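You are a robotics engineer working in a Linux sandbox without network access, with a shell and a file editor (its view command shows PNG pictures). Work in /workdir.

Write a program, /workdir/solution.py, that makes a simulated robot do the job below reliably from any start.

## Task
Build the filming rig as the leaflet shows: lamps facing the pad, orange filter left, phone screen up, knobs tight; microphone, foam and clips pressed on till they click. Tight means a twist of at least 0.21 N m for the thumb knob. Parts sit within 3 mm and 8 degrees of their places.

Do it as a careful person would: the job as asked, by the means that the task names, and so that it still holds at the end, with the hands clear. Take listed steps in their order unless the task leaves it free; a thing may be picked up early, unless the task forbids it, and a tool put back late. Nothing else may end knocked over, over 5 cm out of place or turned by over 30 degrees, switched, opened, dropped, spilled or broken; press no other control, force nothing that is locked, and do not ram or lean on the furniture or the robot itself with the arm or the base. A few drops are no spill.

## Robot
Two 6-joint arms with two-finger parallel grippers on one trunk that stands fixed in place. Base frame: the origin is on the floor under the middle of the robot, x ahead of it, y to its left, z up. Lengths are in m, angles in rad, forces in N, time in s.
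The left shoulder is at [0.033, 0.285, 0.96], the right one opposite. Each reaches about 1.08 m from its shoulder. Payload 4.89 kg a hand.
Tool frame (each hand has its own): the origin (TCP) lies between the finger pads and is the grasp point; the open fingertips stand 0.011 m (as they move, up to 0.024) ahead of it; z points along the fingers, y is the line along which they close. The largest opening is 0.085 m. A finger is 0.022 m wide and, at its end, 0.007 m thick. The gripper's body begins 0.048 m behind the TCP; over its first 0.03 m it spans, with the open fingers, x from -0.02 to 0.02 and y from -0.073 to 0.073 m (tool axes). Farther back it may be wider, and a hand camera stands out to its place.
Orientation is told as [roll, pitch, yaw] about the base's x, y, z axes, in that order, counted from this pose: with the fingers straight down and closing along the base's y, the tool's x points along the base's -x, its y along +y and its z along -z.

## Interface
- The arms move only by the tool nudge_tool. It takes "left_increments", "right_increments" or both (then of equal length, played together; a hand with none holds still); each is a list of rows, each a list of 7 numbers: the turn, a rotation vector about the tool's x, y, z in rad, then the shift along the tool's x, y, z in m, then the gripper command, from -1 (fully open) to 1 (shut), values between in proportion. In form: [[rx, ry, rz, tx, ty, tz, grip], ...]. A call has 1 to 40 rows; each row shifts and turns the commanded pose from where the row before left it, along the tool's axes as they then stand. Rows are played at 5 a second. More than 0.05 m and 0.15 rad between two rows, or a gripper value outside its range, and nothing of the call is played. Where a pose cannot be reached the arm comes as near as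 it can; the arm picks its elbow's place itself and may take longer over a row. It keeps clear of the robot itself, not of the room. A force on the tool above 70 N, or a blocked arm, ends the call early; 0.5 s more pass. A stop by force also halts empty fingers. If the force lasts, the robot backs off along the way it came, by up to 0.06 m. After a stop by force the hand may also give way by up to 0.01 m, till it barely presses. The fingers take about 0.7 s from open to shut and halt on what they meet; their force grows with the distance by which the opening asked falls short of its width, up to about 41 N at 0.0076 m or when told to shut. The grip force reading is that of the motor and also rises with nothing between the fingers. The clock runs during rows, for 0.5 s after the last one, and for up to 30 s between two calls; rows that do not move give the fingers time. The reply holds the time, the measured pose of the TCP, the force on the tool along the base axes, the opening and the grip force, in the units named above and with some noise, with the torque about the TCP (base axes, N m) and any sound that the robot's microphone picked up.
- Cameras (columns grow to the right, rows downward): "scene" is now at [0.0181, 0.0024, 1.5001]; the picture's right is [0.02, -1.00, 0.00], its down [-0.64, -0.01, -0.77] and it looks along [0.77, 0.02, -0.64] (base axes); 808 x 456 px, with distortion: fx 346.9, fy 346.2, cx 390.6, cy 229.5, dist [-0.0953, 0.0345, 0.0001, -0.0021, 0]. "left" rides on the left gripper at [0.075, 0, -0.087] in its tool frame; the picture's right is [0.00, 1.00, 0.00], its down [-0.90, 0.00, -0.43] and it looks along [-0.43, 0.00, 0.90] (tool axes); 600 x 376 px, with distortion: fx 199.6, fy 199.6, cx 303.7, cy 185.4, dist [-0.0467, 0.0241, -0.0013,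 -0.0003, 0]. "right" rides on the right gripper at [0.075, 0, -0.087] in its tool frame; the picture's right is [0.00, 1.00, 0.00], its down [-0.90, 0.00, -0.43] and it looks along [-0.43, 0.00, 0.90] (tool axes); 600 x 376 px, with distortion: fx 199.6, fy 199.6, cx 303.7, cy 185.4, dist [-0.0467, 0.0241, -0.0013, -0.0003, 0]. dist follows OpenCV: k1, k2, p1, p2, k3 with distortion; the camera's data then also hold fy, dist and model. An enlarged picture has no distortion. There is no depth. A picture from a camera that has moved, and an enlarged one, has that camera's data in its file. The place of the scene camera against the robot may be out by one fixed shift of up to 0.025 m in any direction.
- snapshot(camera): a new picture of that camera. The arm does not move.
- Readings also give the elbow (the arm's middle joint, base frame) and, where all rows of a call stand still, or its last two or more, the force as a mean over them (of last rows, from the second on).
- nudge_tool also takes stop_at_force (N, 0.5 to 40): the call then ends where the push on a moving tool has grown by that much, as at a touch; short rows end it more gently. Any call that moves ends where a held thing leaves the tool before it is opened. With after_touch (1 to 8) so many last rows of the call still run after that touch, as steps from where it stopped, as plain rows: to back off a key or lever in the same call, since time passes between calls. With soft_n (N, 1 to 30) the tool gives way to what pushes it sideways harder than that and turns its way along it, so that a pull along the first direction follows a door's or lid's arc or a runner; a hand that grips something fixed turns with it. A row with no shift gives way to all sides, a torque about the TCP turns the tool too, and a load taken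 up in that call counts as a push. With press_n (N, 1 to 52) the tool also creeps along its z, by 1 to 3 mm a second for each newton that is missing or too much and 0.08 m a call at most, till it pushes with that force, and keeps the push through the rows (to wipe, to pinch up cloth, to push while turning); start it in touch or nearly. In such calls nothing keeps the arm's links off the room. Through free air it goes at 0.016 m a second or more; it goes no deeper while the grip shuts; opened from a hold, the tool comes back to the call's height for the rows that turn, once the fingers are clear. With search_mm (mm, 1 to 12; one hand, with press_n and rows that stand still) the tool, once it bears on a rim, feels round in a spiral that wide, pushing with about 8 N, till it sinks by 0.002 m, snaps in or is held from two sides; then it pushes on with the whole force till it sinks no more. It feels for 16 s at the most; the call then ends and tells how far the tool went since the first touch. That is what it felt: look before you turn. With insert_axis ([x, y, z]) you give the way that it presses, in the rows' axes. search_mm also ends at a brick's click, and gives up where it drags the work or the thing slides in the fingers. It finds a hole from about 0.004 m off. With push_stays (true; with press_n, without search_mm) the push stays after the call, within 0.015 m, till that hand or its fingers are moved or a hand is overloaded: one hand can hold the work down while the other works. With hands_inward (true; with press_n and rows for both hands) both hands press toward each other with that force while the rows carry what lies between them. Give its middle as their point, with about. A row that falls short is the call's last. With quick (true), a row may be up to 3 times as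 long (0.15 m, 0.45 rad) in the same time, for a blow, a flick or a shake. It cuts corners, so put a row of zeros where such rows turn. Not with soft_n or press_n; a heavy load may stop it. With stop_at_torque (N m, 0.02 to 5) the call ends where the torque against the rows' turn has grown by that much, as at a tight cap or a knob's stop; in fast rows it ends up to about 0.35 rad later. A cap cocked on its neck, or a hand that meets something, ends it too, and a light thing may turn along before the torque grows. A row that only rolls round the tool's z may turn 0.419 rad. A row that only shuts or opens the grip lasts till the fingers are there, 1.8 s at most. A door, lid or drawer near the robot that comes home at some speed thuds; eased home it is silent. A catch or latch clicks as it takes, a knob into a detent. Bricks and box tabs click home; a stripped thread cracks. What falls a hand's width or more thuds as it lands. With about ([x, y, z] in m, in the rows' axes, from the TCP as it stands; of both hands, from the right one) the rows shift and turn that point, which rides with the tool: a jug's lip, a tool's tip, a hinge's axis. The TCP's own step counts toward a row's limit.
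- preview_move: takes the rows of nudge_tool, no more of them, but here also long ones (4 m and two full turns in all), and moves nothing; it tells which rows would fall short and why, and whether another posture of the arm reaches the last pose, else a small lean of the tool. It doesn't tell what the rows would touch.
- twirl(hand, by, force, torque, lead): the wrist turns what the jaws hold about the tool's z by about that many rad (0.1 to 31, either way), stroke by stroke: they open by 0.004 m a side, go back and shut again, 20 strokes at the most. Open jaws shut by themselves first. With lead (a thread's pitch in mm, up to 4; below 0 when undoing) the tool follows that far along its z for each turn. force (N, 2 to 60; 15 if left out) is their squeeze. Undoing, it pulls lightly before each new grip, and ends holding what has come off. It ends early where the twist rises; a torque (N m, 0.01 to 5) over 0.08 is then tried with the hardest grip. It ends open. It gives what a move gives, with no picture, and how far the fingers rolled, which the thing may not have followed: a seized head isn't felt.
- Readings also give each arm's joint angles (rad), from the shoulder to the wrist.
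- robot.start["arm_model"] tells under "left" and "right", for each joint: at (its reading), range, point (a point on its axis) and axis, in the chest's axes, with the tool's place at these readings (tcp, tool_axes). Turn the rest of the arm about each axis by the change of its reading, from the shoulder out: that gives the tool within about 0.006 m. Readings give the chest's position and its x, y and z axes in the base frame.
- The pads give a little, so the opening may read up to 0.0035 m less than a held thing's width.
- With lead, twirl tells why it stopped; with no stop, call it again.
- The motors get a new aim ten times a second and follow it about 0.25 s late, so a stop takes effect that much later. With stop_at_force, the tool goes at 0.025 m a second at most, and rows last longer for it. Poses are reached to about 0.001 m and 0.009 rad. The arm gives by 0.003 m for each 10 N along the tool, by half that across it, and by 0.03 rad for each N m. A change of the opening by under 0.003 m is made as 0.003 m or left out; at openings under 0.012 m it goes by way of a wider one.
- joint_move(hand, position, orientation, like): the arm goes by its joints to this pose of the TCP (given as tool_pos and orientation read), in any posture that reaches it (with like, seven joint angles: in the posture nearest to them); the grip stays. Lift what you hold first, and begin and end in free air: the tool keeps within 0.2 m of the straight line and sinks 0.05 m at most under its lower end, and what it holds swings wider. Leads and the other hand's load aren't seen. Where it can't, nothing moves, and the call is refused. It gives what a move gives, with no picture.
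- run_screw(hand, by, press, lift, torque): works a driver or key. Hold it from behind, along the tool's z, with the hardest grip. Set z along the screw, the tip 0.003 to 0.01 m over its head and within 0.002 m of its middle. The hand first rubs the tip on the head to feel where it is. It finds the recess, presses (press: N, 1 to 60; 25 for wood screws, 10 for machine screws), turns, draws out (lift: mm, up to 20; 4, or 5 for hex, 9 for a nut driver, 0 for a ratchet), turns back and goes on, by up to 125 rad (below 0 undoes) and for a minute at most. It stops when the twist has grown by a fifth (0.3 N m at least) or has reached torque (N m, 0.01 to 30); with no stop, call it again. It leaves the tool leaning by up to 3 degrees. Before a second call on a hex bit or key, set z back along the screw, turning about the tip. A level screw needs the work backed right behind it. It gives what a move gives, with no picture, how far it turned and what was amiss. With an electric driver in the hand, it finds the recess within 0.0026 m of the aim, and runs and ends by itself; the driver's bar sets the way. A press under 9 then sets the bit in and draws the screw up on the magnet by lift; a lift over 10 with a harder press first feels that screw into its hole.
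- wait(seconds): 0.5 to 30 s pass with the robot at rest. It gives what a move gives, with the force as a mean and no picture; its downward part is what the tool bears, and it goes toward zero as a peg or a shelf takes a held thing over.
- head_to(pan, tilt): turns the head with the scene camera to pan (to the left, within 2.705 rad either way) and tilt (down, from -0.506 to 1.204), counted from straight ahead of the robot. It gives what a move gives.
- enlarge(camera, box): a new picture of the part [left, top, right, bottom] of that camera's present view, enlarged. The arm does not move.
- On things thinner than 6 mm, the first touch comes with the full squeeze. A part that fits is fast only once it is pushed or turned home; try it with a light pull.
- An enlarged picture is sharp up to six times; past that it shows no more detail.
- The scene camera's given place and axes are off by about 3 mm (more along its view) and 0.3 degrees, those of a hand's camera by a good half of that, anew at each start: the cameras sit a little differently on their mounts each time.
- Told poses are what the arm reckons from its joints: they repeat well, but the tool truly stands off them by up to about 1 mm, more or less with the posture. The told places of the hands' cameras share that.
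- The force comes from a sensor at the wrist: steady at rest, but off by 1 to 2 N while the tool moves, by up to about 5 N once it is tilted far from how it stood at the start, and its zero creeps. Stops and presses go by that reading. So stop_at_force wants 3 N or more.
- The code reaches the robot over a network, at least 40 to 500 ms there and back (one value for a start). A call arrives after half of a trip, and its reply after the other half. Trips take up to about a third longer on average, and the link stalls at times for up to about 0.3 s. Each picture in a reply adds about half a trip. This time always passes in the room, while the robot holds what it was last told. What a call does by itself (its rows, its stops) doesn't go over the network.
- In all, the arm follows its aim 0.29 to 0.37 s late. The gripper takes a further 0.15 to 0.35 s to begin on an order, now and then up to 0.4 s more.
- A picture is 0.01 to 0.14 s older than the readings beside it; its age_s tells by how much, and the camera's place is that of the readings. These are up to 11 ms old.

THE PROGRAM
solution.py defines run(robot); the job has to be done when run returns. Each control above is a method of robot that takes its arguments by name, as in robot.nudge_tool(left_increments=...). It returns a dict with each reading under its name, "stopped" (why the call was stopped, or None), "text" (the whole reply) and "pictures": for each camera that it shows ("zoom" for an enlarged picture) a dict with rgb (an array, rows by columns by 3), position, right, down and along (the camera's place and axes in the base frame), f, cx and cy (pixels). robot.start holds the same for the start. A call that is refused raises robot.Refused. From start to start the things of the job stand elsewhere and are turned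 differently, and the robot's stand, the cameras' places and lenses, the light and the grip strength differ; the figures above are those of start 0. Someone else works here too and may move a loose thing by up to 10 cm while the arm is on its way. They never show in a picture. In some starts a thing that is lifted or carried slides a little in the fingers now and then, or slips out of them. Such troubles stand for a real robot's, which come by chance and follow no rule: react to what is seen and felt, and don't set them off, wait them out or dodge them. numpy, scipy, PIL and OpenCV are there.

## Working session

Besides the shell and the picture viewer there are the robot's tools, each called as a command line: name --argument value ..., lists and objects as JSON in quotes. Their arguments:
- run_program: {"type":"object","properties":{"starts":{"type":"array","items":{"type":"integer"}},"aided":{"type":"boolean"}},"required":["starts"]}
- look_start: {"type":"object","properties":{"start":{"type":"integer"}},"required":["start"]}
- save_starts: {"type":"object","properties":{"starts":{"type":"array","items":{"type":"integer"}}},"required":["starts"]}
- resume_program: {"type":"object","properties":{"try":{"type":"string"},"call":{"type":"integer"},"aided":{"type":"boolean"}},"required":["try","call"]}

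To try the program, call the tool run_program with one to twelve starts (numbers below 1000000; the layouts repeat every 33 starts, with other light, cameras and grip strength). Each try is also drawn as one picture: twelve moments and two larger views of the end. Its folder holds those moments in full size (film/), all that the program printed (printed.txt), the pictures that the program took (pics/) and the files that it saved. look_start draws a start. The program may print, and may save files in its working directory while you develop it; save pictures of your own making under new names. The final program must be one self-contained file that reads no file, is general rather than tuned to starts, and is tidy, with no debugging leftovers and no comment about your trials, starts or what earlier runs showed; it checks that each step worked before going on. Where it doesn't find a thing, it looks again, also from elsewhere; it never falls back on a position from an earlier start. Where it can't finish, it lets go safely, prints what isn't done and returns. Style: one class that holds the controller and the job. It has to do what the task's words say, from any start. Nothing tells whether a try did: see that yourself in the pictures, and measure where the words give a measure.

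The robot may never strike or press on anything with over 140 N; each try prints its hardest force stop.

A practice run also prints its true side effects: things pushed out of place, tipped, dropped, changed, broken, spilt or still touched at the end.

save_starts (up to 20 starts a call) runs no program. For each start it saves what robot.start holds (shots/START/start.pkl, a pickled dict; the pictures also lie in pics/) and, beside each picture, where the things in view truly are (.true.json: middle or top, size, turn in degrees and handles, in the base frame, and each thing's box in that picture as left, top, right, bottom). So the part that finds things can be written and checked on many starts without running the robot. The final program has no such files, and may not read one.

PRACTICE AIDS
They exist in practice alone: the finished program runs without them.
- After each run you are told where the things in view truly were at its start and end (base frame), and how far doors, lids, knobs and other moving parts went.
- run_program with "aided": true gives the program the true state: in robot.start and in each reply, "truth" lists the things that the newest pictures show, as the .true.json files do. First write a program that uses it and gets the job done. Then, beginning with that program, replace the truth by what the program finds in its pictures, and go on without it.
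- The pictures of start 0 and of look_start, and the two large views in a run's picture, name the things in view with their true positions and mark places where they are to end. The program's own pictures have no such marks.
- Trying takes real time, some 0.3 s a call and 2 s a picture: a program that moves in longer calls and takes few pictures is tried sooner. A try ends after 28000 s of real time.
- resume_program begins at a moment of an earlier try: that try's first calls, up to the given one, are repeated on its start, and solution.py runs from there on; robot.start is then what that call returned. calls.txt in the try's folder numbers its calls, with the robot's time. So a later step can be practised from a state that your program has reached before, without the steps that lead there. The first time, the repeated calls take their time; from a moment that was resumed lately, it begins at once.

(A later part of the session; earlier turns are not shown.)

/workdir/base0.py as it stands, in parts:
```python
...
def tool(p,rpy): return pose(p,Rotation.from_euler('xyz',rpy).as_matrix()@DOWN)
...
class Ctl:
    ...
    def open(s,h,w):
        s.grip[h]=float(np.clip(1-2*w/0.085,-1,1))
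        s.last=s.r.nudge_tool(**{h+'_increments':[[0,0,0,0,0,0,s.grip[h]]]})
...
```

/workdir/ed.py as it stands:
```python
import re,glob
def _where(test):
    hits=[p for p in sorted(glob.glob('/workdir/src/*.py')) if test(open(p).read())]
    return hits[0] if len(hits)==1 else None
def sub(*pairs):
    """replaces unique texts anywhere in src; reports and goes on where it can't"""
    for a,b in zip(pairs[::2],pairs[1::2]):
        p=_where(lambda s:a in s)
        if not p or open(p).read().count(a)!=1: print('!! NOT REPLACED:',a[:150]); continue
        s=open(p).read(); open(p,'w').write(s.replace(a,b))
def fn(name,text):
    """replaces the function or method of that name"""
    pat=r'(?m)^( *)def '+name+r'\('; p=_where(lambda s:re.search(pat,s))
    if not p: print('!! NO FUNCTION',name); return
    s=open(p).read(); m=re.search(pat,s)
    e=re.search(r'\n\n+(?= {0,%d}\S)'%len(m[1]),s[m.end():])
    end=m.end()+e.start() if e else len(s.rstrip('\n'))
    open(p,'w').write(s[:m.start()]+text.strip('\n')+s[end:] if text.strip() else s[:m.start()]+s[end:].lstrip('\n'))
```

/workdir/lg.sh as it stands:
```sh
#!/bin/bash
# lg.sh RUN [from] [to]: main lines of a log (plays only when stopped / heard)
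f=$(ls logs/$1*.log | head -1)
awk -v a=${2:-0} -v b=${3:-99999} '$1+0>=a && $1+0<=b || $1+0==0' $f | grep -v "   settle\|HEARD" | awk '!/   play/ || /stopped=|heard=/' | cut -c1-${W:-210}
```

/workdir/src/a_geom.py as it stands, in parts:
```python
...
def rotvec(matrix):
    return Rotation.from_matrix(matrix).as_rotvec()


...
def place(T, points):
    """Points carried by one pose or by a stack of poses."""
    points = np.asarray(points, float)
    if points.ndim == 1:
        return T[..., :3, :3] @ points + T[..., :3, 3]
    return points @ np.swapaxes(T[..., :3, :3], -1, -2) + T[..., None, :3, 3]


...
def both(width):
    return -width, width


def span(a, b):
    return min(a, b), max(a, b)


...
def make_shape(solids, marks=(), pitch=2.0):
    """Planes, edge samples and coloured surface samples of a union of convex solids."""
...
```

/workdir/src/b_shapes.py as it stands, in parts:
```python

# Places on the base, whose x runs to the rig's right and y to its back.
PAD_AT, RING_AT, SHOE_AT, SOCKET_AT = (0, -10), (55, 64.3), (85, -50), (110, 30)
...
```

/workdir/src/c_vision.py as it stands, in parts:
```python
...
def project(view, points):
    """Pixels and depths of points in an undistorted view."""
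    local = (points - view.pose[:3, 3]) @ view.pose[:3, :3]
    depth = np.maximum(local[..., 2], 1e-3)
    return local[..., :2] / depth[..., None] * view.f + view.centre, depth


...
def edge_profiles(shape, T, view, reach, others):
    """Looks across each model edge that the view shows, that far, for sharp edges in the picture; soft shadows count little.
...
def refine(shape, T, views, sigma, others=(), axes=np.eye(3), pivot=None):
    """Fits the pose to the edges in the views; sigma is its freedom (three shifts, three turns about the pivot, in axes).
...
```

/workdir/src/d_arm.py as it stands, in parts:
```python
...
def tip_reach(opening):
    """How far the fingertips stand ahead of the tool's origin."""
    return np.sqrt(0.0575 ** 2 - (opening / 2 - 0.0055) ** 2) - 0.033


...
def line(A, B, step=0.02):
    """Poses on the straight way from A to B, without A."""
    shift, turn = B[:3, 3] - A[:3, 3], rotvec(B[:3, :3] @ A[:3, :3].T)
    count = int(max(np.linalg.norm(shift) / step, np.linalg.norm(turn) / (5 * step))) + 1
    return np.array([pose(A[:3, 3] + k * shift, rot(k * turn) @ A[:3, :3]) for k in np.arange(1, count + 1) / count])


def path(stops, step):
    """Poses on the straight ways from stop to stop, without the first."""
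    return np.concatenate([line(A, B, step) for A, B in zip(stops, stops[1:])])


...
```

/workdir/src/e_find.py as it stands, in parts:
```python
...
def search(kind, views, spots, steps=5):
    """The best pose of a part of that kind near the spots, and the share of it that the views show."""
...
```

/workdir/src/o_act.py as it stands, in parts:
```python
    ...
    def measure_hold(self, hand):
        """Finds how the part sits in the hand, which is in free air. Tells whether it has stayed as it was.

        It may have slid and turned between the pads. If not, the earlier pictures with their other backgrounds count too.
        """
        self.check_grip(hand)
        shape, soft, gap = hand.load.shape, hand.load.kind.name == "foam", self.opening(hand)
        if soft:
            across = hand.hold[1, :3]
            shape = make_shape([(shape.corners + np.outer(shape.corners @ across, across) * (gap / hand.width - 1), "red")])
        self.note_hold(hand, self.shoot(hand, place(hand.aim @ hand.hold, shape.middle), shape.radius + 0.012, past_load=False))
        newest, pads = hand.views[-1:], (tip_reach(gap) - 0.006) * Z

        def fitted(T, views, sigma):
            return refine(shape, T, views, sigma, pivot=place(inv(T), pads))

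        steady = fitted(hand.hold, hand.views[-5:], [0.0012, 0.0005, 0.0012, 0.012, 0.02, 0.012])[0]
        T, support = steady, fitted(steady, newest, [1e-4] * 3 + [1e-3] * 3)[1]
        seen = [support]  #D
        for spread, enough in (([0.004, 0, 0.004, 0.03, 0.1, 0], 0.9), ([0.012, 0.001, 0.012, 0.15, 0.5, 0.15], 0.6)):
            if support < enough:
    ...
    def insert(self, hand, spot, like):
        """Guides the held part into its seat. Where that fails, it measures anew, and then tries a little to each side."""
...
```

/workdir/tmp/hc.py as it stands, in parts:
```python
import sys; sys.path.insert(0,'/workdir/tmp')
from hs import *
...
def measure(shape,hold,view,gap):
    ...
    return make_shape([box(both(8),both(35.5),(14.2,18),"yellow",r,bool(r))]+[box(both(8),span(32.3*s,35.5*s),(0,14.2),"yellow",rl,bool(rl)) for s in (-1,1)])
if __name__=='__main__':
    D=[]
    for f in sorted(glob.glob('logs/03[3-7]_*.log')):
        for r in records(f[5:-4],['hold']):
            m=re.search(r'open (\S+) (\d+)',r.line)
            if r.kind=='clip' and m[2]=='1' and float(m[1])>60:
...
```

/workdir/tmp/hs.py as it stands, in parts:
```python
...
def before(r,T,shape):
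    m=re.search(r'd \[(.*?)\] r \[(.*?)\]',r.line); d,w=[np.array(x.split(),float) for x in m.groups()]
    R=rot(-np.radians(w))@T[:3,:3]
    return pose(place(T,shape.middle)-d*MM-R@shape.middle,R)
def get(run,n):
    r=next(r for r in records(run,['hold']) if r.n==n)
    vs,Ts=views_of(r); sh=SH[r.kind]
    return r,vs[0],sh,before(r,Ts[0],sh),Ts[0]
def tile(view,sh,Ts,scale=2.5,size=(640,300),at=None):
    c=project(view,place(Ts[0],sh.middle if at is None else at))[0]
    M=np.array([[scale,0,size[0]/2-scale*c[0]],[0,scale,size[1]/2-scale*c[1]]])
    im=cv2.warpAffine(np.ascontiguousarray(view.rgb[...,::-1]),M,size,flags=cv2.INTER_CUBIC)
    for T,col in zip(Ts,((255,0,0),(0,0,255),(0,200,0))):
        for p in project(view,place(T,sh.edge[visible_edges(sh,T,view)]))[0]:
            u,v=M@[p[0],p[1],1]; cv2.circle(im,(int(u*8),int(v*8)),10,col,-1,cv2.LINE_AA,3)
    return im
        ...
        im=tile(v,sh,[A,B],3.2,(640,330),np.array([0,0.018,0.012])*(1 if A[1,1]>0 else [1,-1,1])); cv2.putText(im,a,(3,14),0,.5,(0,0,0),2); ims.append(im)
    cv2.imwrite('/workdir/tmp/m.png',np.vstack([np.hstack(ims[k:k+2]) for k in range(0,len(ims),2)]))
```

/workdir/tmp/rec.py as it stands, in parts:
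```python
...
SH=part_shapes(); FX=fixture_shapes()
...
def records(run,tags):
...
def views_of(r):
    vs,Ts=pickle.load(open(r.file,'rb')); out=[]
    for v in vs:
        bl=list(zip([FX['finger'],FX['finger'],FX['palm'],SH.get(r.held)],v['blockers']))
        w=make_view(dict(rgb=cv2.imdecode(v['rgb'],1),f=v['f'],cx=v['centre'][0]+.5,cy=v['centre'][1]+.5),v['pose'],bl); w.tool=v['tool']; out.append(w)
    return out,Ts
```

```bash
cd /workdir; export OMP_NUM_THREADS=1 PYTHONPATH=.:$PYTHONPATH; cat > tmp/hd.py <<'EOF'
import sys; sys.path.insert(0,'/workdir/tmp')
from hc import *
def variant(mode,top=18,w=8):
    sh=make_shape([box(both(w),both(35.5),(14.2,top),"yellow")]+[box(both(w),span(32.3*s,35.5*s),(0,14.2),"yellow") for s in (-1,1)])
    if mode=='all': sh.sharp[:]=False
    if mode=='top': sh.sharp&=sh.edge[:,2]<0.017
    return sh
if __name__=='__main__':
    D=[]
    for f in sorted(glob.glob('logs/03[3-7]_*.log')):
        last=None
        for r in records(f[5:-4],['hold']):
            m=re.search(r'open (\S+) (\d+)',r.line)
            if r.kind=='clip' and float(m[1])>60:
                vs,Ts=views_of(r)
                if m[2]=='1': last=before(r,Ts[0],SH['clip'])
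                D.append((r,vs[0],last,float(m[1])*MM,m[2]=='1'))
    print(len(D))
    for p in (('top',),('all',),('top',17.8),('all',17.8,7.9)):
        sh=variant(*p); O=[]
        for r,v,A,g,first in D:
            A=A if first else T
            T,s0,s,slid=measure(sh,A,v,g)
            O.append(np.r_[s0,slid,1000*(place(T,sh.middle)-place(A,sh.middle)),np.degrees(rotvec(T[:3,:3]@A[:3,:3].T)),s])
        O=np.array(O); F=np.array([d[4] for d in D])
        for o in (O[F],O[~F]): print(p,'mean',o.mean(0).round(2),'sd',o.std(0).round(2)[2:8],'s0 pct',np.percentile(o[:,0],[0,10,25]).round(2))
        print('     ',[(D[k][0].run[-3:],D[k][0].n,D[k][4],O[k].round(1).tolist()) for k in np.flatnonzero(O[:,1]+(np.abs(O[:,6])>3))][:8])
EOF
python tmp/hd.py
```

```text
116
('top',) mean [ 0.96  0.09 -0.11  0.    0.22  0.02  0.21  0.03  0.98] sd [0.74 0.11 0.99 0.4  1.96 0.14] s0 pct [0.55 0.95 0.97]
('top',) mean [ 0.98  0.02  0.09  0.01  0.04  0.   -0.24 -0.    0.98] sd [0.32 0.07 0.34 0.07 0.96 0.05] s0 pct [0.78 0.96 0.98]
      [('145', 735, True, [0.6, 1.0, 2.9, 0.0, -2.8, 1.5, 8.1, -0.4, 1.0]), ('149', 727, True, [0.8, 1.0, 0.2, 0.0, 1.2, -0.1, -3.0, 0.1, 1.0]), ('155', 764, True, [0.9, 1.0, -1.1, 0.0, 1.3, -0.4, 10.9, 0.1, 1.0]), ('159', 796, True, [0.6, 1.0, -2.6, -0.6, 5.9, 2.1, 1.4, 0.3, 0.9]), ('165', 746, False, [0.8, 1.0, 1.0, 0.0, 0.2, 0.4, -7.6, 0.1, 0.9]), ('166', 921, True, [0.9, 1.0, -0.9, 0.1, 1.5, -0.9, -3.3, -0.0, 1.0])]
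('all',) mean [ 0.97  0.09 -0.19 -0.01  0.3   0.07 -0.01  0.04  0.99] sd [0.81 0.08 1.01 0.52 1.69 0.13] s0 pct [0.57 0.95 0.99]
('all',) mean [ 0.98  0.    0.07  0.01  0.05 -0.   -0.1  -0.    0.99] sd [0.28 0.06 0.33 0.04 0.16 0.05] s0 pct [0.75 0.97 0.99]
      [('145', 735, True, [0.6, 1.0, -3.6, -0.2, 4.2, 2.7, -1.2, 0.2, 0.8]), ('149', 727, True, [0.7, 1.0, 0.9, -0.0, 0.5, 0.2, -2.7, 0.3, 1.0]), ('155', 764, True, [0.9, 1.0, -1.1, -0.1, 1.2, -0.5, 11.0, -0.0, 1.0]), ('159', 796, True, [0.7, 1.0, -2.4, -0.4, 5.0, 2.5, -1.8, 0.0, 0.9]), ('166', 921, True, [0.9, 1.0, -2.0, 0.0, 2.9, -0.1, -4.2, -0.0, 1.0])]
('top', 17.8) mean [ 0.96  0.09 -0.07  0.    0.06  0.05 -0.03  0.02  0.98] sd [0.8  0.1  1.   0.44 1.85 0.13] s0 pct [0.58 0.94 0.97]
('top', 17.8) mean [ 0.98  0.02  0.11  0.01 -0.    0.   -0.31  0.01  0.98] sd [0.32 0.08 0.34 0.08 0.94 0.06] s0 pct [0.78 0.96 0.98]
      [('145', 735, True, [0.6, 1.0, 3.2, -0.1, -3.4, 1.8, 7.3, -0.1, 1.0]), ('149', 727, True, [0.8, 1.0, 0.6, -0.0, 0.6, 0.1, -3.4, 0.2, 1.0]), ('155', 764, True, [0.9, 1.0, -0.7, 0.0, 0.5, -0.7, 9.9, -0.1, 1.0]), ('159', 796, True, [0.6, 1.0, -2.2, -0.4, 4.8, 2.4, -1.0, 0.1, 0.9]), ('165', 746, False, [0.8, 1.0, 1.0, 0.0, 0.3, 0.4, -7.5, 0.1, 0.9]), ('166', 921, True, [0.9, 1.0, -2.4, 0.0, 3.3, -0.3, -3.8, -0.1, 1.0])]
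('all', 17.8, 7.9) mean [ 0.97  0.09  0.03 -0.01 -0.08  0.08 -0.29  0.02  0.99] sd [0.63 0.11 0.74 0.57 1.73 0.14] s0 pct [0.63 0.91 0.99]
('all', 17.8, 7.9) mean [ 0.99  0.    0.11  0.   -0.04  0.   -0.27  0.    0.99] sd [0.32 0.06 0.31 0.05 0.23 0.07] s0 pct [0.78 0.98 0.99]
      [('145', 735, True, [0.6, 1.0, -2.7, -0.1, 3.1, 2.6, -1.0, 0.2, 0.8]), ('149', 727, True, [0.7, 1.0, 0.3, -0.0, 1.0, -0.2, -4.0, -0.0, 1.0]), ('155', 764, True, [0.8, 1.0, -0.3, 0.1, 0.2, -0.6, 11.0, -0.1, 1.0]), ('159', 796, True, [0.6, 1.0, -0.6, -0.6, 2.9, 3.1, -1.3, 0.5, 0.9]), ('166', 921, True, [0.9, 1.0, -0.4, 0.0, 0.9, -0.2, -4.4, -0.1, 1.0])]
```

```bash
cd /workdir; export OMP_NUM_THREADS=1 PYTHONPATH=.:$PYTHONPATH; cat > tmp/e.py <<'EOF'
from ed import *
sub('''# Places on the base, whose''','''def blunted(shape):
    """The shape with no edges but those of its outline, for a part whose folds are rounded."""
    return Record(**{**vars(shape), "sharp": np.zeros_like(shape.sharp), "aspects": {}})


# Places on the base, whose''',
'''(gap / hand.width - 1), "red")])
''','''(gap / hand.width - 1), "red")])
        elif hand.load.kind.name == "clip":
            shape = blunted(shape)
''')
EOF
python tmp/e.py; W=200 ./lg.sh 037_start172 125 420 | grep -v -e told -e recheck | cut -c1-200 | head -120
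```

```text
   0     0 ==== checkpoint base real 25 cpu 10 MB 187
 127   355 inspect lamp support 0.98 of [0.98 0.98] [0.8 0.8] d [0.8 0.2 0.1] r [-0.1 -0.   0.1] at [ 587. -224.  756.] up [-1.  0. -0.] low 740.1
 127   355 PLAN right lamp 1.04 left True tilt [45.11 44.93] w 39.70
 131   370 pick lamp left gap 59.7 support 0.99 d [ 0.  -0.1  0.1] r [ 0.2  0.1 -0.2]
 137   383 hold [0.94 0.89 0.89 0.87 0.89 0.94 0.93] d [ 1.9 -0.   2.1] r [-0.2  5.9  0.2] open 40.0 1 SLID
 141   396   peek spread 0.51
 141   396 host base 2 support 0.86 d [ 0.52 -0.04 -0.11] r [ 0.01  0.13 -0.32] lean [ 0.2  -0.01]
 143   398 hold [0.96 0.96] d [-0.2  0.   0.3] r [ 0.1  0.2 -0.1] open 40.0 4 
 149   412    play left 13 {'stop_at_force': 4} miss [0.3 0.  4.6] [0.1 0.1 0.2] F [-0.8  3.7  1.2] open 40.0 stopped=stopped in row 10 (left hand): FORCE
 149   412 DOWN True off [ 0.1 27.1  0.5] r [0.1 0.1 0.2] F [-0.8  3.7  1.2]
 151   416    play left 29 {'stop_at_force': 8} miss [-5.8 29.   0.4] [0.4 0.4 0.3] F [-1.8  5.2  0.7] open 40.0 stopped=stopped in row 8 (left hand): FORCE
 151   416 IN short 22.0 off [-0.3 22.   0.5] r [0.4 0.3 0.3] F [-1.8  5.2  0.7]
 152   427    play left 1 {'press_n': 10, 'search_mm': 3, 'insert_axis': [-0.0015967510710843606, 0.9999965373066548, -0.0020918319046160103]} miss [  6.7 -26.7   6.1] [6.8 3.3 2. ] F [-2.3  4.5  0.8]
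 152   427 IN searched short 0.1 off [-0.2  0.1  6.2] r [7.3 1.9 2.1] F [-3.1  9.5  1.7]
 155   431 RESULT right lamp 1 0.49 [-0.    0.61 -0.6 ] 0.7 deg
 155   431 ==== checkpoint lamp real 350 cpu 65 MB 368
 159   440 inspect lamp support 0.96 of [0.96 0.96] [0.79 0.79] d [0.1 0.6 0.4] r [-0.1  0.2  1.4] at [610. 166. 760.] up [ 0. -1.  0.] low 740.3
 159   440 PLAN left lamp 2.01 left True tilt [44.83 44.95] w 32.30
 162   454 pick lamp left gap 52.3 support 0.99 d [ 0.1  0.2 -0. ] r [ 0.  -0.2 -0.1]
 167   466 hold [0.98 0.98] d [-0.1  0.   0.3] r [-0.1 -0.2  0.2] open 32.3 1 
 171   477   peek spread 0.57
 171   477 host base 2 support 0.94 d [ 0.22 -0.08  1.42] r [-0.03 -0.05 -0.31] lean [0.15 0.01]
 173   481 hold [0.94 0.94] d [-0.1  0.   0.2] r [-0.1  0.   0.1] open 32.3 4 
 178   493    play left 13 {'stop_at_force': 4} miss [0.  0.3 3.9] [-0.3 -0.2 -0.1] F [3.  1.1 3.1] open 32.3 stopped=stopped in row 11 (left hand): FORCE
 178   493 DOWN True off [ -0.2 -27.1  -0. ] r [ 0.3  0.2 -0.1] F [3.  1.1 3.1]
 180   500    play left 29 {'stop_at_force': 8} miss [-1.3  7.6  0.6] [ 0.2  0.1 -0. ] F [2.9 2.3 3. ] open 32.3 stopped=stopped in row 25 (left hand): FORCE
 180   500 IN short -0.1 off [-0.1  0.1  0.1] r [-0.2 -0.  -0. ] F [2.9 2.3 3. ]
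 183   504 RESULT left lamp 1 0.98 [ 0.22 -0.    0.07] 0.2 deg
 183   504 ==== checkpoint battery real 384 cpu 70 MB 368
 187   515 inspect battery support 0.96 of [0.95 0.96] [0.87 0.88] d [-0.2  0.2  0.1] r [-0.6 -0.4  0.7] at [729. 148. 753.] up [0.01 1.   0.01] low 739.8
 187   515 PLAN right battery 2.01 left True tilt [29.36 60.24] w 10.80
 190   525 pick battery left gap 30.8 support 1.00 d [-0.3  0.1  0.1] r [-0.  -0.   0.1]
 195   536 hold [0.98 0.98] d [ 0.1  0.2 -0.3] r [-0.  -0.2 -0.2] open 11.2 1 
 199   547   peek spread 0.50
 199   547 host lamp 2 support 0.42 d [-0.48  0.68 -0.11] r [ 0.    0.04 -0.06] lean [-0.18  0.2 ]
 199   547 TROUBLE the rig is not where it was 
 199   547 ==== checkpoint battery real 411 cpu 78 MB 368
 231   627 rig [0.78 0.76] d [ 0.4 -0.2 -1.2] r [ 0.  -0.2  0.1]
 236   658 base 0.72 d [-0.4 -0.1 -0.2] r [-0.  0. -0.] at [781. -11. 761.] up [ 0. -0.  1.] low 741.0
 236   658 RESULT pad 2 0.88 [-0.13  0.02 -0.07] 0.3 deg
 236   658 RESULT microphone 2 0.91 [ 0.19 -0.24  0.  ] 0.1 deg
 236   658 RESULT foam 2 1.00 [-0.12  0.05 -1.32] 0.1 deg
 236   658 RESULT left lamp 2 0.90 [ 0.06 -0.24 -0.27] 0.6 deg
 236   658 RESULT right lamp 2 0.29 [1.17 1.3  0.2 ] 0.3 deg
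 243   677 RESULT right lamp 3 0.49 [ 0.92  1.44 -0.08] 0.7 deg
 243   677   shares [0.75 0.13] [0.75 0.13]
 243   677 stock orange filter at [755. 314. 774.] up [-0. -0.  1.] low 748.0 d [0. 0. 0.] r [0. 0. 0.]
 243   677   shares [0.89 0.47] [0.89 0.47]
 243   677 stock blue filter at [ 745. -280.  774.] up [ 0. -0.  1.] low 748.0 d [0. 0. 0.] r [0. 0. 0.]
 244   677 hold [0.92 0.92] d [ 0.2 -0.1 -0.3] r [-0.1 -0.2  0. ] open 10.8 4 
 248   693   peek spread 0.49
 248   693 host lamp 2 support 0.43 d [-0.36  0.01 -0.04] r [ 0.01  0.02 -0.06] lean [-0.05  0.71]
 248   693 TROUBLE the rig is not where it was 
 248   693 ==== checkpoint battery real 505 cpu 100 MB 425
 280   764 rig [0.8  0.77] d [-0.7  0.8 -1.6] r [0.1 0.1 0.3]
 285   792 base 0.69 d [-0.5 -0.3 -0.1] r [-0.   0.   0.2] at [781. -12. 761.] up [-0.  0.  1.] low 741.3
 285   792 RESULT pad 2 0.92 [-0.02  0.19  0.56] 0.3 deg
 285   792 RESULT microphone 2 1.00 [ 0.46 -0.15  0.  ] 0.1 deg
 285   792 RESULT foam 2 1.00 [-0.06  0.38 -0.81] 0.1 deg
 285   792 RESULT left lamp 2 0.87 [ 0.28 -0.14 -0.08] 0.4 deg
 285   792 RESULT right lamp 2 0.43 [ 4.39  2.72 -0.46] 0.8 deg
 292   814 RESULT right lamp 3 0.48 [ 0.91 -0.01 -0.  ] 0.4 deg
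 293   814 hold [0.97 0.97] d [ 0.  -0.  -0.1] r [-0.  -0.   0.2] open 10.8 7 
 297   827   peek spread 0.50
 297   827 host lamp 2 support 0.41 d [0.8  0.4  0.39] r [-0.   -0.    0.03] lean [-0.02 -0.02]
 297   827 TROUBLE the rig is not where it was 
 297   827 ==== checkpoint battery real 584 cpu 119 MB 459
 329   895 rig [0.77 0.77] d [-1.1  1.2 -1.3] r [ 0.   0.4 -0.1]
 334   924 base 0.74 d [ 0.2 -0.6 -0.1] r [-0.   0.   0.4] at [781. -12. 761.] up [-0.01  0.    1.  ] low 740.0
 334   924 RESULT pad 2 0.96 [-0.2   0.19 -0.44] 0.4 deg
 334   924 RESULT microphone 2 0.96 [0.16 0.   0.  ] 0.1 deg
 334   924 RESULT foam 2 1.00 [ 0.38  0.28 -0.84] 0.1 deg
 334   924 RESULT left lamp 2 0.86 [ 0.34 -0.14 -0.64] 0.6 deg
 334   924 RESULT right lamp 2 0.34 [ 2.86 -1.73 -0.5 ] 0.4 deg
 341   946 RESULT right lamp 3 0.48 [3.42 1.56 0.42] 0.3 deg
 341   946   shares [0.93 0.15] [0.93 0.15]
 341   946 stock orange filter at [755. 314. 774.] up [-0. -0.  1.] low 748.0 d [0. 0. 0.] r [0. 0. 0.]
 342   946 hold [1.   0.62 0.84 0.8  1.   0.75 0.8 ] d [0.8 0.4 2.8] r [-1.4  7.8 -0.1] open 10.8 10 SLID
 346   959   peek spread 0.43
 346   959 host lamp 2 support 0.43 d [ 1.43  1.89 -0.01] r [ 0.02 -0.02 -0.02] lean [-0.12 -0.07]
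 346   959 TROUBLE the rig is not where it was 
 346   959 ==== checkpoint battery real 671 cpu 142 MB 502
 378  1035 rig [0.76 0.7 ] d [-0.8 -0.2 -1. ] r [ 0.   0.2 -0. ]
 383  1059 base 0.78 d [ 0.4 -0.2  0.1] r [ 0.  -0.   0.1] at [781. -12. 761.] up [-0.  0.  1.] low 740.8
 383  1059 RESULT pad 2 0.98 [ 0.12  0.28 -0.04] 0.3 deg
 383  1059 RESULT microphone 2 1.00 [ 0.27 -0.01  0.  ] 0.0 deg
 383  1059 RESULT foam 2 0.99 [ 0.28  0.31 -0.71] 0.2 deg
 383  1059 RESULT left lamp 2 0.89 [ 0.07 -0.24  0.22] 0.4 deg
 383  1059 RESULT right lamp 2 0.31 [ 0.31 -1.12 -0.45] 0.2 deg
 390  1082 RESULT right lamp 3 0.43 [ 2.85  3.29 -0.78] 1.1 deg
 390  1082   shares [0.88 0.11] [0.88 0.11]
 390  1082 stock orange filter at [755. 314. 774.] up [-0. -0.  1.] low 748.0 d [0. 0. 0.] r [0. 0. 0.]
 390  1082   shares [0.36 0.26 0.29 0.2  0.21 0.3  0.2  0.22 0.28 0.23 0.02 0.16 0.1  0.08 0.44 0.  ] [0.36 0.26 0.29 0.2  0.21 0.3  0.2  0.22 0.28 0.23 0.02 0.16 0.1  0.08 0.44 0.  ]
 390  1082 stock lamp at [701.  29. 778.] up [-0.45  0.9  -0.01] low 753.0 d [8.5 7.3 3.3] r [ 82.2  39.  -18.5]
 392  1119 hold [0.97 0.89 0.79 0.94 0.92 0.9  0.97] d [-1.5 -0.1  3.9] r [-0.3  2.   0. ] open 10.8 4 SLID
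 394  1126    play left 18 {'stop_at_force': 4} miss [-0.1  0.1  3.3] [ 0. -0. -0.] F [2.3 1.3 3.4] open 10.8 stopped=stopped in row 16 (left hand): FORCE
 394  1126 PUT off [0.  0.3 0.2] r [-0.  -0.  -0.1] F [2.3 1.3 3.4]
 400  1140 inspect lamp support 0.99 of [0.59 0.57 0.55 0.6  0.57 0.99] [0.33 0.28 0.31 0.35 0.31 0.86] d [ 2.4 -3.7 -3.7] r [-74.7  -4.4  50.3] at [703.  25. 774.] up [-0.68  0.01  0.73] low 749.7
 400  1140 PLAN right lamp 0.24 left True tilt [27.88 15.17] w 39.70
 403  1159 pick lamp left gap 59.7 support 0.99 d [ 0.4  0.  -0.1] r [ 0.   0.  -0.1]
 408  1171 hold [0.94 0.94] d [-0.   0.  -0.1] r [-0.1 -0.1  0.1] open 40.0 1 
 412  1181   peek spread 0.40
 412  1181 host base 2 support 0.82 d [-0.19  0.9  -0.81] r [-0.05 -0.12 -0.2 ] lean [-0.3   0.09]
 414  1184 hold [0.97 0.97] d [-0.1 -0.   0.2] r [-0.1  0.1 -0. ] open 40.0 4 
 419  1195    play left 13 {'stop_at_force': 4} miss [ 0.5 -0.3  4.5] [ 0.3  0.3 -0.1] F [-0.3  1.3  1.1] open 40.0 stopped=stopped in row 8 (left hand): FORCE
 419  1195 DOWN True off [ 0.3 26.8  0.6] r [ 0.3  0.2 -0.1] F [-0.3  1.3  1.1]
```

```bash
cd /workdir; export OMP_NUM_THREADS=1 PYTHONPATH=.:$PYTHONPATH; cat > tmp/he.py <<'EOF'
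import sys; sys.path.insert(0,'/workdir/tmp')
from hs import *
ims=[]
for a in sys.argv[1:]:
    run,n=a.split('@'); r,v,sh,A,B=get(run[:3]+'_start'+run[3:],int(n))
    im=tile(v,sh,[A,B],1.8,(640,560)); cv2.putText(im,a,(3,14),0,.5,(0,0,0),2); ims.append(im)
cv2.imwrite('/workdir/tmp/m.png',np.vstack([np.hstack(ims[k:k+2]) for k in range(0,len(ims),2)]))
EOF
python tmp/he.py 037172@137 037172@143 037172@408 037172@414
cat > tmp/t8.py <<'EOF'
import glob,re,collections,numpy as np
R=collections.defaultdict(list)
for f in sorted(glob.glob('logs/03[0-9]_*.log')+glob.glob('logs/029*.log')):
    for l in open(f):
        m=re.search(r'^ *(\d+) +\d+ RESULT (.*?) (\d) (\d\.\d\d) ',l)
        if m: R[m[2].split()[-1],int(m[3])].append((float(m[4]),f[5:8]+f[14:-4]+'@'+m[1]))
        m=re.search(r'^ *(\d+) +\d+ host (\w+) (\d) support (\d\.\d\d) ',l)
        if m: R['host '+m[2],2].append((float(m[4]),f[5:8]+f[14:-4]+'@'+m[1]))
for k in sorted(R):
    v=sorted(x for x in R[k] if x[0]>0)
    if v: print(k,len(v),np.percentile([x[0] for x in v],[5,25,50]).round(2),[x for x in v if x[0]<0.72][:9])
EOF
python tmp/t8.py
```

```text
('battery', 1) 94 [0.98 1.   1.  ] []
('battery', 2) 131 [0.78 0.87 0.94] [(0.65, '031137@384'), (0.67, '02925@726'), (0.67, '037173@790'), (0.68, '036160@820'), (0.71, '031141@799')]
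('battery', 3) 1 [0.98 0.98 0.98] []
('bridge', 1) 45 [0.8  0.86 0.89] []
('bridge', 2) 53 [0.81 0.85 0.87] [(0.65, '033153@856')]
('clip', 1) 90 [0.82 0.98 1.  ] [(0.68, '033149@693')]
('clip', 2) 93 [0.79 0.86 0.91] []
('filter', 1) 94 [0.95 0.99 1.  ] []
('filter', 2) 130 [0.72 0.84 0.9 ] [(0.58, '031137@670'), (0.63, '031137@384'), (0.67, '031137@455'), (0.67, '036170@882'), (0.69, '036162@752'), (0.7, '033154@711'), (0.71, '037165@539')]
('filter', 3) 4 [0.95 0.97 0.98] []
('foam', 1) 47 [0.94 1.   1.  ] []
('foam', 2) 82 [0.75 0.94 1.  ] [(0.5, '031138@731'), (0.67, '033153@856')]
('foam', 3) 4 [0.91 0.97 0.99] []
('host base', 2) 319 [0.76 0.85 0.9 ] [(0.67, '02925@148'), (0.67, '036160@199'), (0.68, '02924@145'), (0.68, '036162@140'), (0.69, '030135@187'), (0.69, '036176@148'), (0.69, '037173@148'), (0.7, '030123@148'), (0.71, '033153@285')]
('host bridge', 2) 170 [0.87 0.92 0.94] []
('host lamp', 2) 200 [0.87 0.92 0.94] [(0.41, '037172@297'), (0.42, '037172@199'), (0.43, '037172@248'), (0.43, '037172@346')]
('host microphone', 2) 56 [0.9  0.94 0.95] []
('host upright', 2) 187 [0.79 0.88 0.92] []
('knob', 1) 90 [0.97 0.99 1.  ] []
('knob', 2) 104 [0.77 0.9  0.93] [(0.6, '033150@917'), (0.69, '033150@794')]
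('lamp', 1) 96 [0.93 0.98 0.99] [(0.49, '037172@155')]
('lamp', 2) 149 [0.7  0.8  0.86] [(0.29, '037172@236'), (0.31, '037172@383'), (0.34, '037172@334'), (0.43, '037172@285'), (0.61, '031138@731'), (0.67, '033145@799'), (0.69, '036170@882'), (0.7, '031137@384'), (0.71, '031137@629')]
('lamp', 3) 5 [0.44 0.48 0.48] [(0.43, '037172@390'), (0.48, '037172@292'), (0.48, '037172@341'), (0.49, '037172@243')]
('microphone', 1) 48 [0.93 0.94 0.96] []
('microphone', 2) 45 [0.73 0.91 0.97] [(0.59, '033153@856'), (0.69, '030131@485')]
('microphone', 3) 44 [0.77 0.93 0.96] [(0.7, '030130@823'), (0.71, '030139@803')]
('pad', 1) 48 [0.96 0.99 1.  ] []
('pad', 2) 89 [0.8  0.9  0.93] []
('phone', 1) 47 [0.86 0.92 0.97] []
('phone', 2) 49 [0.84 0.87 0.9 ] []
('phone', 3) 3 [0.92 0.92 0.92] []
('upright', 1) 93 [0.88 0.92 0.94] []
('upright', 2) 118 [0.68 0.84 0.92] [(0.48, '030131@485'), (0.54, '037174@755'), (0.55, '030131@485'), (0.64, '030132@794'), (0.65, '033151@776'), (0.65, '033153@856'), (0.69, '02919@873')]
('upright', 3) 6 [0.78 0.92 0.96] []
```

View /workdir/tmp/m.png

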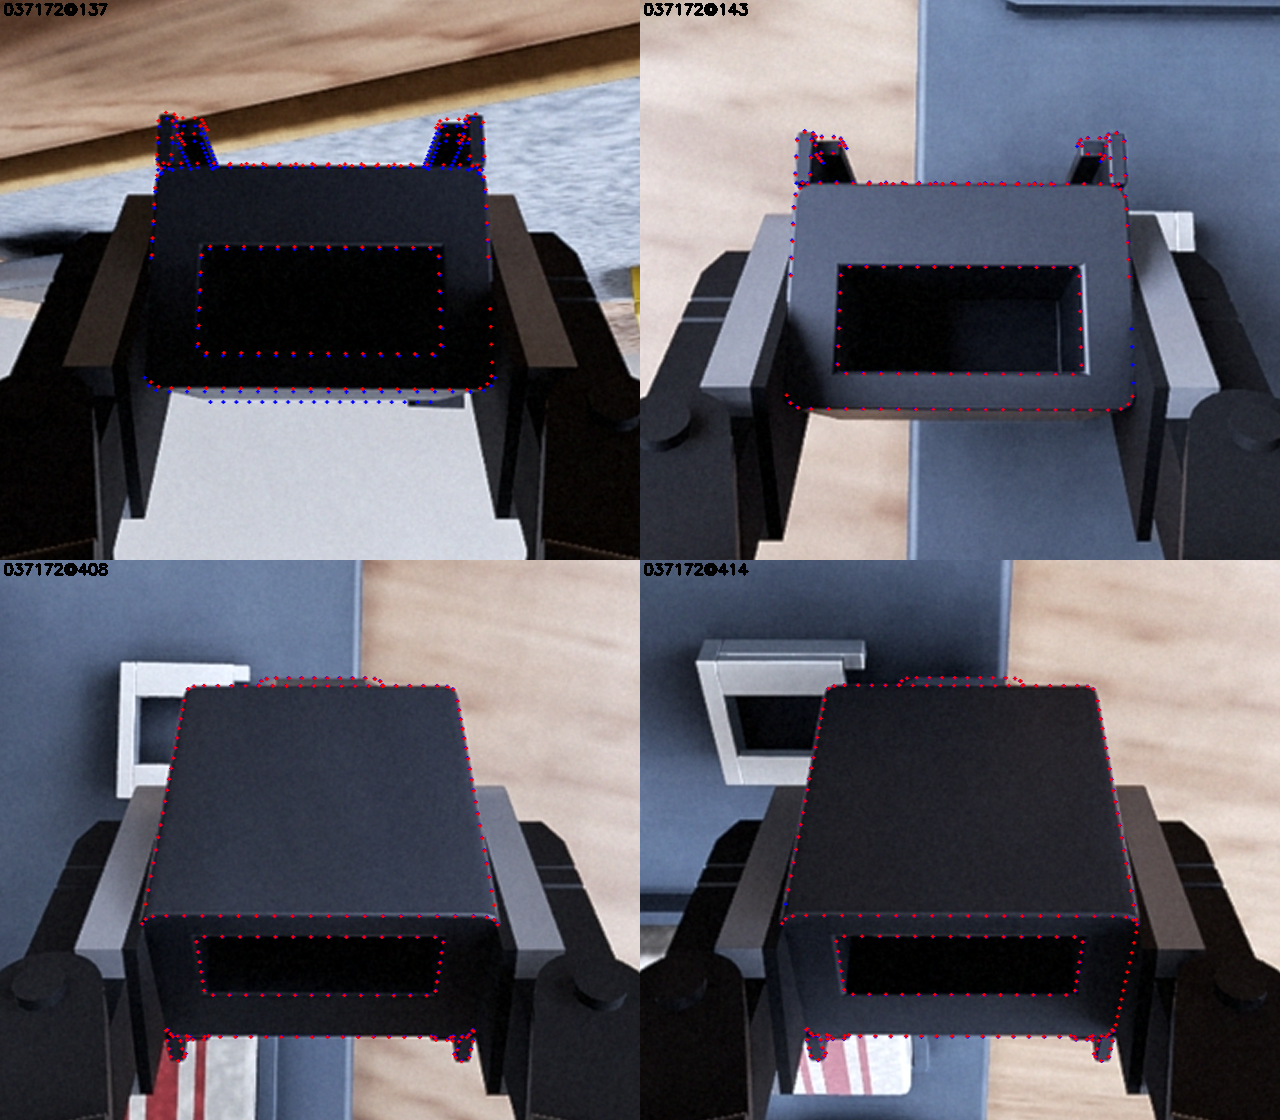

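```bash
cd /workdir; export OMP_NUM_THREADS=1 PYTHONPATH=.:$PYTHONPATH; cat > tmp/hf.py <<'EOF'
import sys; sys.path.insert(0,'/workdir/tmp')
from hs import *
import glob
def explained(shape,T,view):
    total=0.0
    for p in edge_profiles(shape,T,view,0.5*MM,()):
        strength=(p.strength*(np.abs(p.offset)<np.hypot(0.45*MM,1.5*p.grain[:,None]))).max(1)
        pixels=project(view,p.points)[0]; spacing=shape.pitch/np.median(p.grain)
        crowd=np.exp(-np.sum((pixels[:,None]-pixels)**2,-1)/(0.7*spacing)**2).sum(1)
        total+=np.sum(strength/crowd)*spacing
    return total
for f in sorted(glob.glob('logs/03[0-7]_*.log')):
    for r in records(f[5:-4],['hold']):
        if 'SLID' not in r.line: continue
        m=re.search(r'open (\S+) (\d+)',r.line); gap=float(m[1])*MM
        vs,Ts=views_of(r); sh=SH[r.kind]; A=before(r,Ts[0],sh); B=Ts[0]
        if r.kind=='clip': continue
        if r.kind=='foam':
            ac=A[1,:3]; sh=make_shape([(sh.corners+np.outer(sh.corners@ac,ac)*(gap/0.03-1),'red')])
        pads=(tip_reach(gap)-0.006)*Z
        fitted=lambda T,sigma: refine(sh,T,vs,sigma,pivot=place(inv(T),pads))
        S=fitted(A,[0.0012,0.0005,0.0012,0.012,0.02,0.012])[0]; s=fitted(S,[1e-4]*3+[1e-3]*3)[1]
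        g=vs[0].tool[2,:3]*-1
        d=1000*(place(B,sh.middle)-place(A,sh.middle)); w=np.degrees(rotvec(B[:3,:3]@A[:3,:3].T))
        print('%-9s %s@%d n%s %.2f>%s ratio %.2f along g %.1f across %.1f ry %.1f'%(r.kind[-9:],r.run[:3]+r.run[9:],r.n,m[2],s,r.line[1:5],explained(sh,B,vs[0])/explained(sh,S,vs[0]),d@g,np.linalg.norm(d-(d@g)*g),w[1]))
EOF
python tmp/hf.py | sort
```

```text
battery   030130@241 n2 0.86>1.   ratio 1.17 along g -0.7 across 2.9 ry -0.7
battery   030130@257 n1 0.72>1.   ratio 1.61 along g 4.5 across 1.2 ry -0.1
battery   031137@222 n4 0.90>1.   ratio 1.14 along g 3.1 across 0.3 ry 0.4
battery   031140@213 n1 0.81>1.   ratio 1.14 along g 0.4 across 0.7 ry -0.0
battery   033155@258 n4 0.92>1.   ratio 1.08 along g 2.6 across 0.5 ry -0.2
battery   037172@342 n10 0.83>1.   ratio 0.74 along g 2.1 across 2.1 ry 7.8
battery   037172@392 n4 0.87>0.97 ratio 1.21 along g 2.2 across 3.6 ry 2.0
bridge    030130@408 n2 0.68>0.93 ratio 1.37 along g 5.9 across 0.1 ry -1.4
bridge    030139@391 n2 0.82>0.92 ratio 1.08 along g 0.8 across 0.3 ry -0.1
bridge    033154@396 n2 0.72>0.95 ratio 1.33 along g 4.3 across 1.0 ry -1.5
bridge    037168@412 n2 0.65>0.84 ratio 1.18 along g 5.3 across 0.5 ry -0.1
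foam      030130@120 n4 0.98>0.94 ratio 0.94 along g 1.5 across 1.6 ry -0.9
foam      030131@120 n1 0.85>1.   ratio 1.05 along g 0.4 across 0.2 ry -3.0
foam      030131@126 n4 0.62>0.89 ratio 1.37 along g -1.1 across 1.5 ry 8.2
foam      030135@126 n4 0.89>0.96 ratio 0.96 along g 0.7 across 0.9 ry 3.6
foam      030143@127 n4 1.00>1.   ratio 0.99 along g -2.8 across 1.3 ry -2.4
foam      031134@114 n1 0.91>0.96 ratio 1.11 along g 2.4 across 1.0 ry -2.5
foam      031138@129 n1 0.83>0.94 ratio 1.22 along g -0.6 across 0.2 ry 5.9
foam      031140@114 n1 0.67>0.86 ratio 1.25 along g 2.8 across 3.4 ry 18.7
foam      031141@112 n1 0.66>0.93 ratio 1.59 along g -4.7 across 1.7 ry -8.0
foam      031141@118 n4 0.94>0.95 ratio 1.03 along g 1.2 across 1.8 ry 5.6
foam      031142@112 n1 0.88>1.   ratio 1.06 along g 3.9 across 3.6 ry -3.5
foam      033150@135 n4 0.89>0.93 ratio 1.05 along g 2.5 across 2.5 ry 7.2
foam      033151@110 n1 0.89>0.98 ratio 1.12 along g 3.0 across 1.7 ry -0.5
foam      033152@108 n1 0.78>0.92 ratio 1.15 along g 1.8 across 0.8 ry 0.8
foam      037171@132 n1 0.85>0.98 ratio 1.16 along g 0.7 across 0.8 ry -3.2
foam      037171@138 n4 0.98>0.88 ratio 1.00 along g 0.2 across 0.3 ry 0.6
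ge filter 031138@300 n1 0.73>0.99 ratio 1.24 along g -1.0 across 1.1 ry 0.8
ge filter 033155@325 n1 0.77>1.   ratio 1.17 along g -0.2 across 0.9 ry -0.1
ge filter 037168@311 n4 0.67>1.   ratio 1.54 along g 6.2 across 0.2 ry -3.7
icrophone 030123@84 n1 0.90>0.97 ratio 1.05 along g -0.6 across 1.1 ry 0.0
icrophone 030130@76 n1 0.90>0.94 ratio 1.01 along g -0.8 across 0.3 ry 0.2
icrophone 030131@89 n4 0.88>0.94 ratio 1.06 along g 1.7 across 2.1 ry 1.5
icrophone 030135@82 n1 0.84>0.91 ratio 1.05 along g -0.1 across 1.5 ry 0.4
icrophone 030143@82 n1 0.84>0.91 ratio 1.13 along g -1.9 across 1.9 ry 0.1
icrophone 033149@86 n4 0.85>0.93 ratio 1.07 along g -2.7 across 1.1 ry -0.3
icrophone 036176@82 n4 0.90>0.96 ratio 1.07 along g -2.6 across 1.3 ry -0.1
icrophone 037166@83 n1 0.54>0.72 ratio 1.27 along g 15.8 across 0.3 ry -6.2
icrophone 037166@89 n4 0.74>0.94 ratio 1.29 along g 2.9 across 0.7 ry 5.3
icrophone 037173@77 n1 0.86>0.97 ratio 1.08 along g -1.9 across 1.2 ry -0.1
knob      030123@585 n1 0.82>1.   ratio 1.22 along g 1.1 across 1.4 ry 2.0
knob      031133@462 n1 0.83>0.94 ratio 1.11 along g -0.2 across 0.4 ry -0.6
knob      031144@514 n1 0.85>1.   ratio 1.17 along g -1.2 across 0.6 ry -1.6
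knob      033150@583 n4 0.75>0.98 ratio 1.29 along g -3.2 across 0.9 ry 2.3
knob      037166@443 n1 0.90>0.97 ratio 1.02 along g 0.8 across 2.5 ry -2.0
lamp      030125@157 n4 0.99>0.99 ratio 1.08 along g 0.7 across 0.8 ry -3.0
lamp      030131@170 n4 0.78>0.98 ratio 1.24 along g 2.3 across 1.0 ry -4.8
lamp      031144@134 n1 0.50>0.71 ratio 1.33 along g 16.4 across 1.7 ry -8.3
lamp      033149@156 n4 0.64>1.   ratio 1.39 along g 10.4 across 0.4 ry 0.1
lamp      033149@193 n4 0.97>0.97 ratio 1.00 along g 1.0 across 0.3 ry -2.3
lamp      033151@141 n4 0.99>1.   ratio 1.00 along g 1.6 across 0.4 ry -1.1
lamp      033151@175 n4 0.68>0.97 ratio 1.47 along g -0.3 across 4.7 ry -8.9
lamp      033155@220 n4 0.70>0.97 ratio 1.32 along g 0.3 across 4.0 ry -0.0
lamp      033155@226 n4 0.81>0.95 ratio 1.16 along g 1.7 across 0.3 ry 4.6
lamp      037166@146 n1 0.61>0.99 ratio 1.35 along g 10.4 across 0.2 ry -4.4
lamp      037166@153 n4 0.97>0.99 ratio 1.04 along g 2.5 across 0.4 ry -1.2
lamp      037168@146 n4 0.72>0.97 ratio 1.35 along g 2.7 across 0.7 ry -6.8
lamp      037172@137 n1 0.89>0.94 ratio 1.01 along g 2.8 across 0.2 ry 5.9
pad       033150@56 n4 0.99>0.99 ratio 1.00 along g 2.8 across 0.3 ry 3.7
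pad       033153@91 n2 0.90>0.94 ratio 1.01 along g 1.2 across 1.0 ry 0.3
phone     030123@700 n2 0.91>0.94 ratio 1.01 along g 3.9 across 0.4 ry 0.1
phone     030130@722 n2 0.45>0.84 ratio 1.81 along g 6.9 across 0.5 ry -0.6
phone     037166@734 n2 0.89>0.99 ratio 1.13 along g 7.5 across 1.2 ry 0.4
phone     037174@644 n2 0.85>0.94 ratio 1.05 along g -1.3 across 0.2 ry -1.0
phone     037174@646 n2 0.92>0.97 ratio 1.02 along g 1.8 across 1.0 ry 0.8
ue filter 031138@274 n1 0.81>1.   ratio 1.12 along g -0.9 across 0.7 ry -0.8
ue filter 033152@251 n1 0.87>0.99 ratio 1.07 along g -0.8 across 1.4 ry 0.6
upright   030139@364 n4 0.89>0.92 ratio 1.04 along g 3.8 across 0.9 ry 0.3
upright   031142@366 n4 0.92>0.96 ratio 1.00 along g 3.6 across 1.1 ry 0.6
upright   031144@319 n4 0.96>0.98 ratio 0.99 along g 2.7 across 1.3 ry 0.4
upright   033149@342 n4 0.92>0.94 ratio 1.04 along g 2.9 across 0.9 ry 0.9
upright   033153@448 n1 0.90>0.94 ratio 1.08 along g 2.2 across 3.2 ry 0.7
upright   037166@381 n4 0.94>0.97 ratio 0.98 along g 2.8 across 0.7 ry 0.0
upright   037168@374 n4 0.87>0.96 ratio 1.09 along g 4.9 across 1.4 ry 0.4
upright   037174@357 n4 0.98>0.99 ratio 1.10 along g 3.5 across 0.9 ry 0.2
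```

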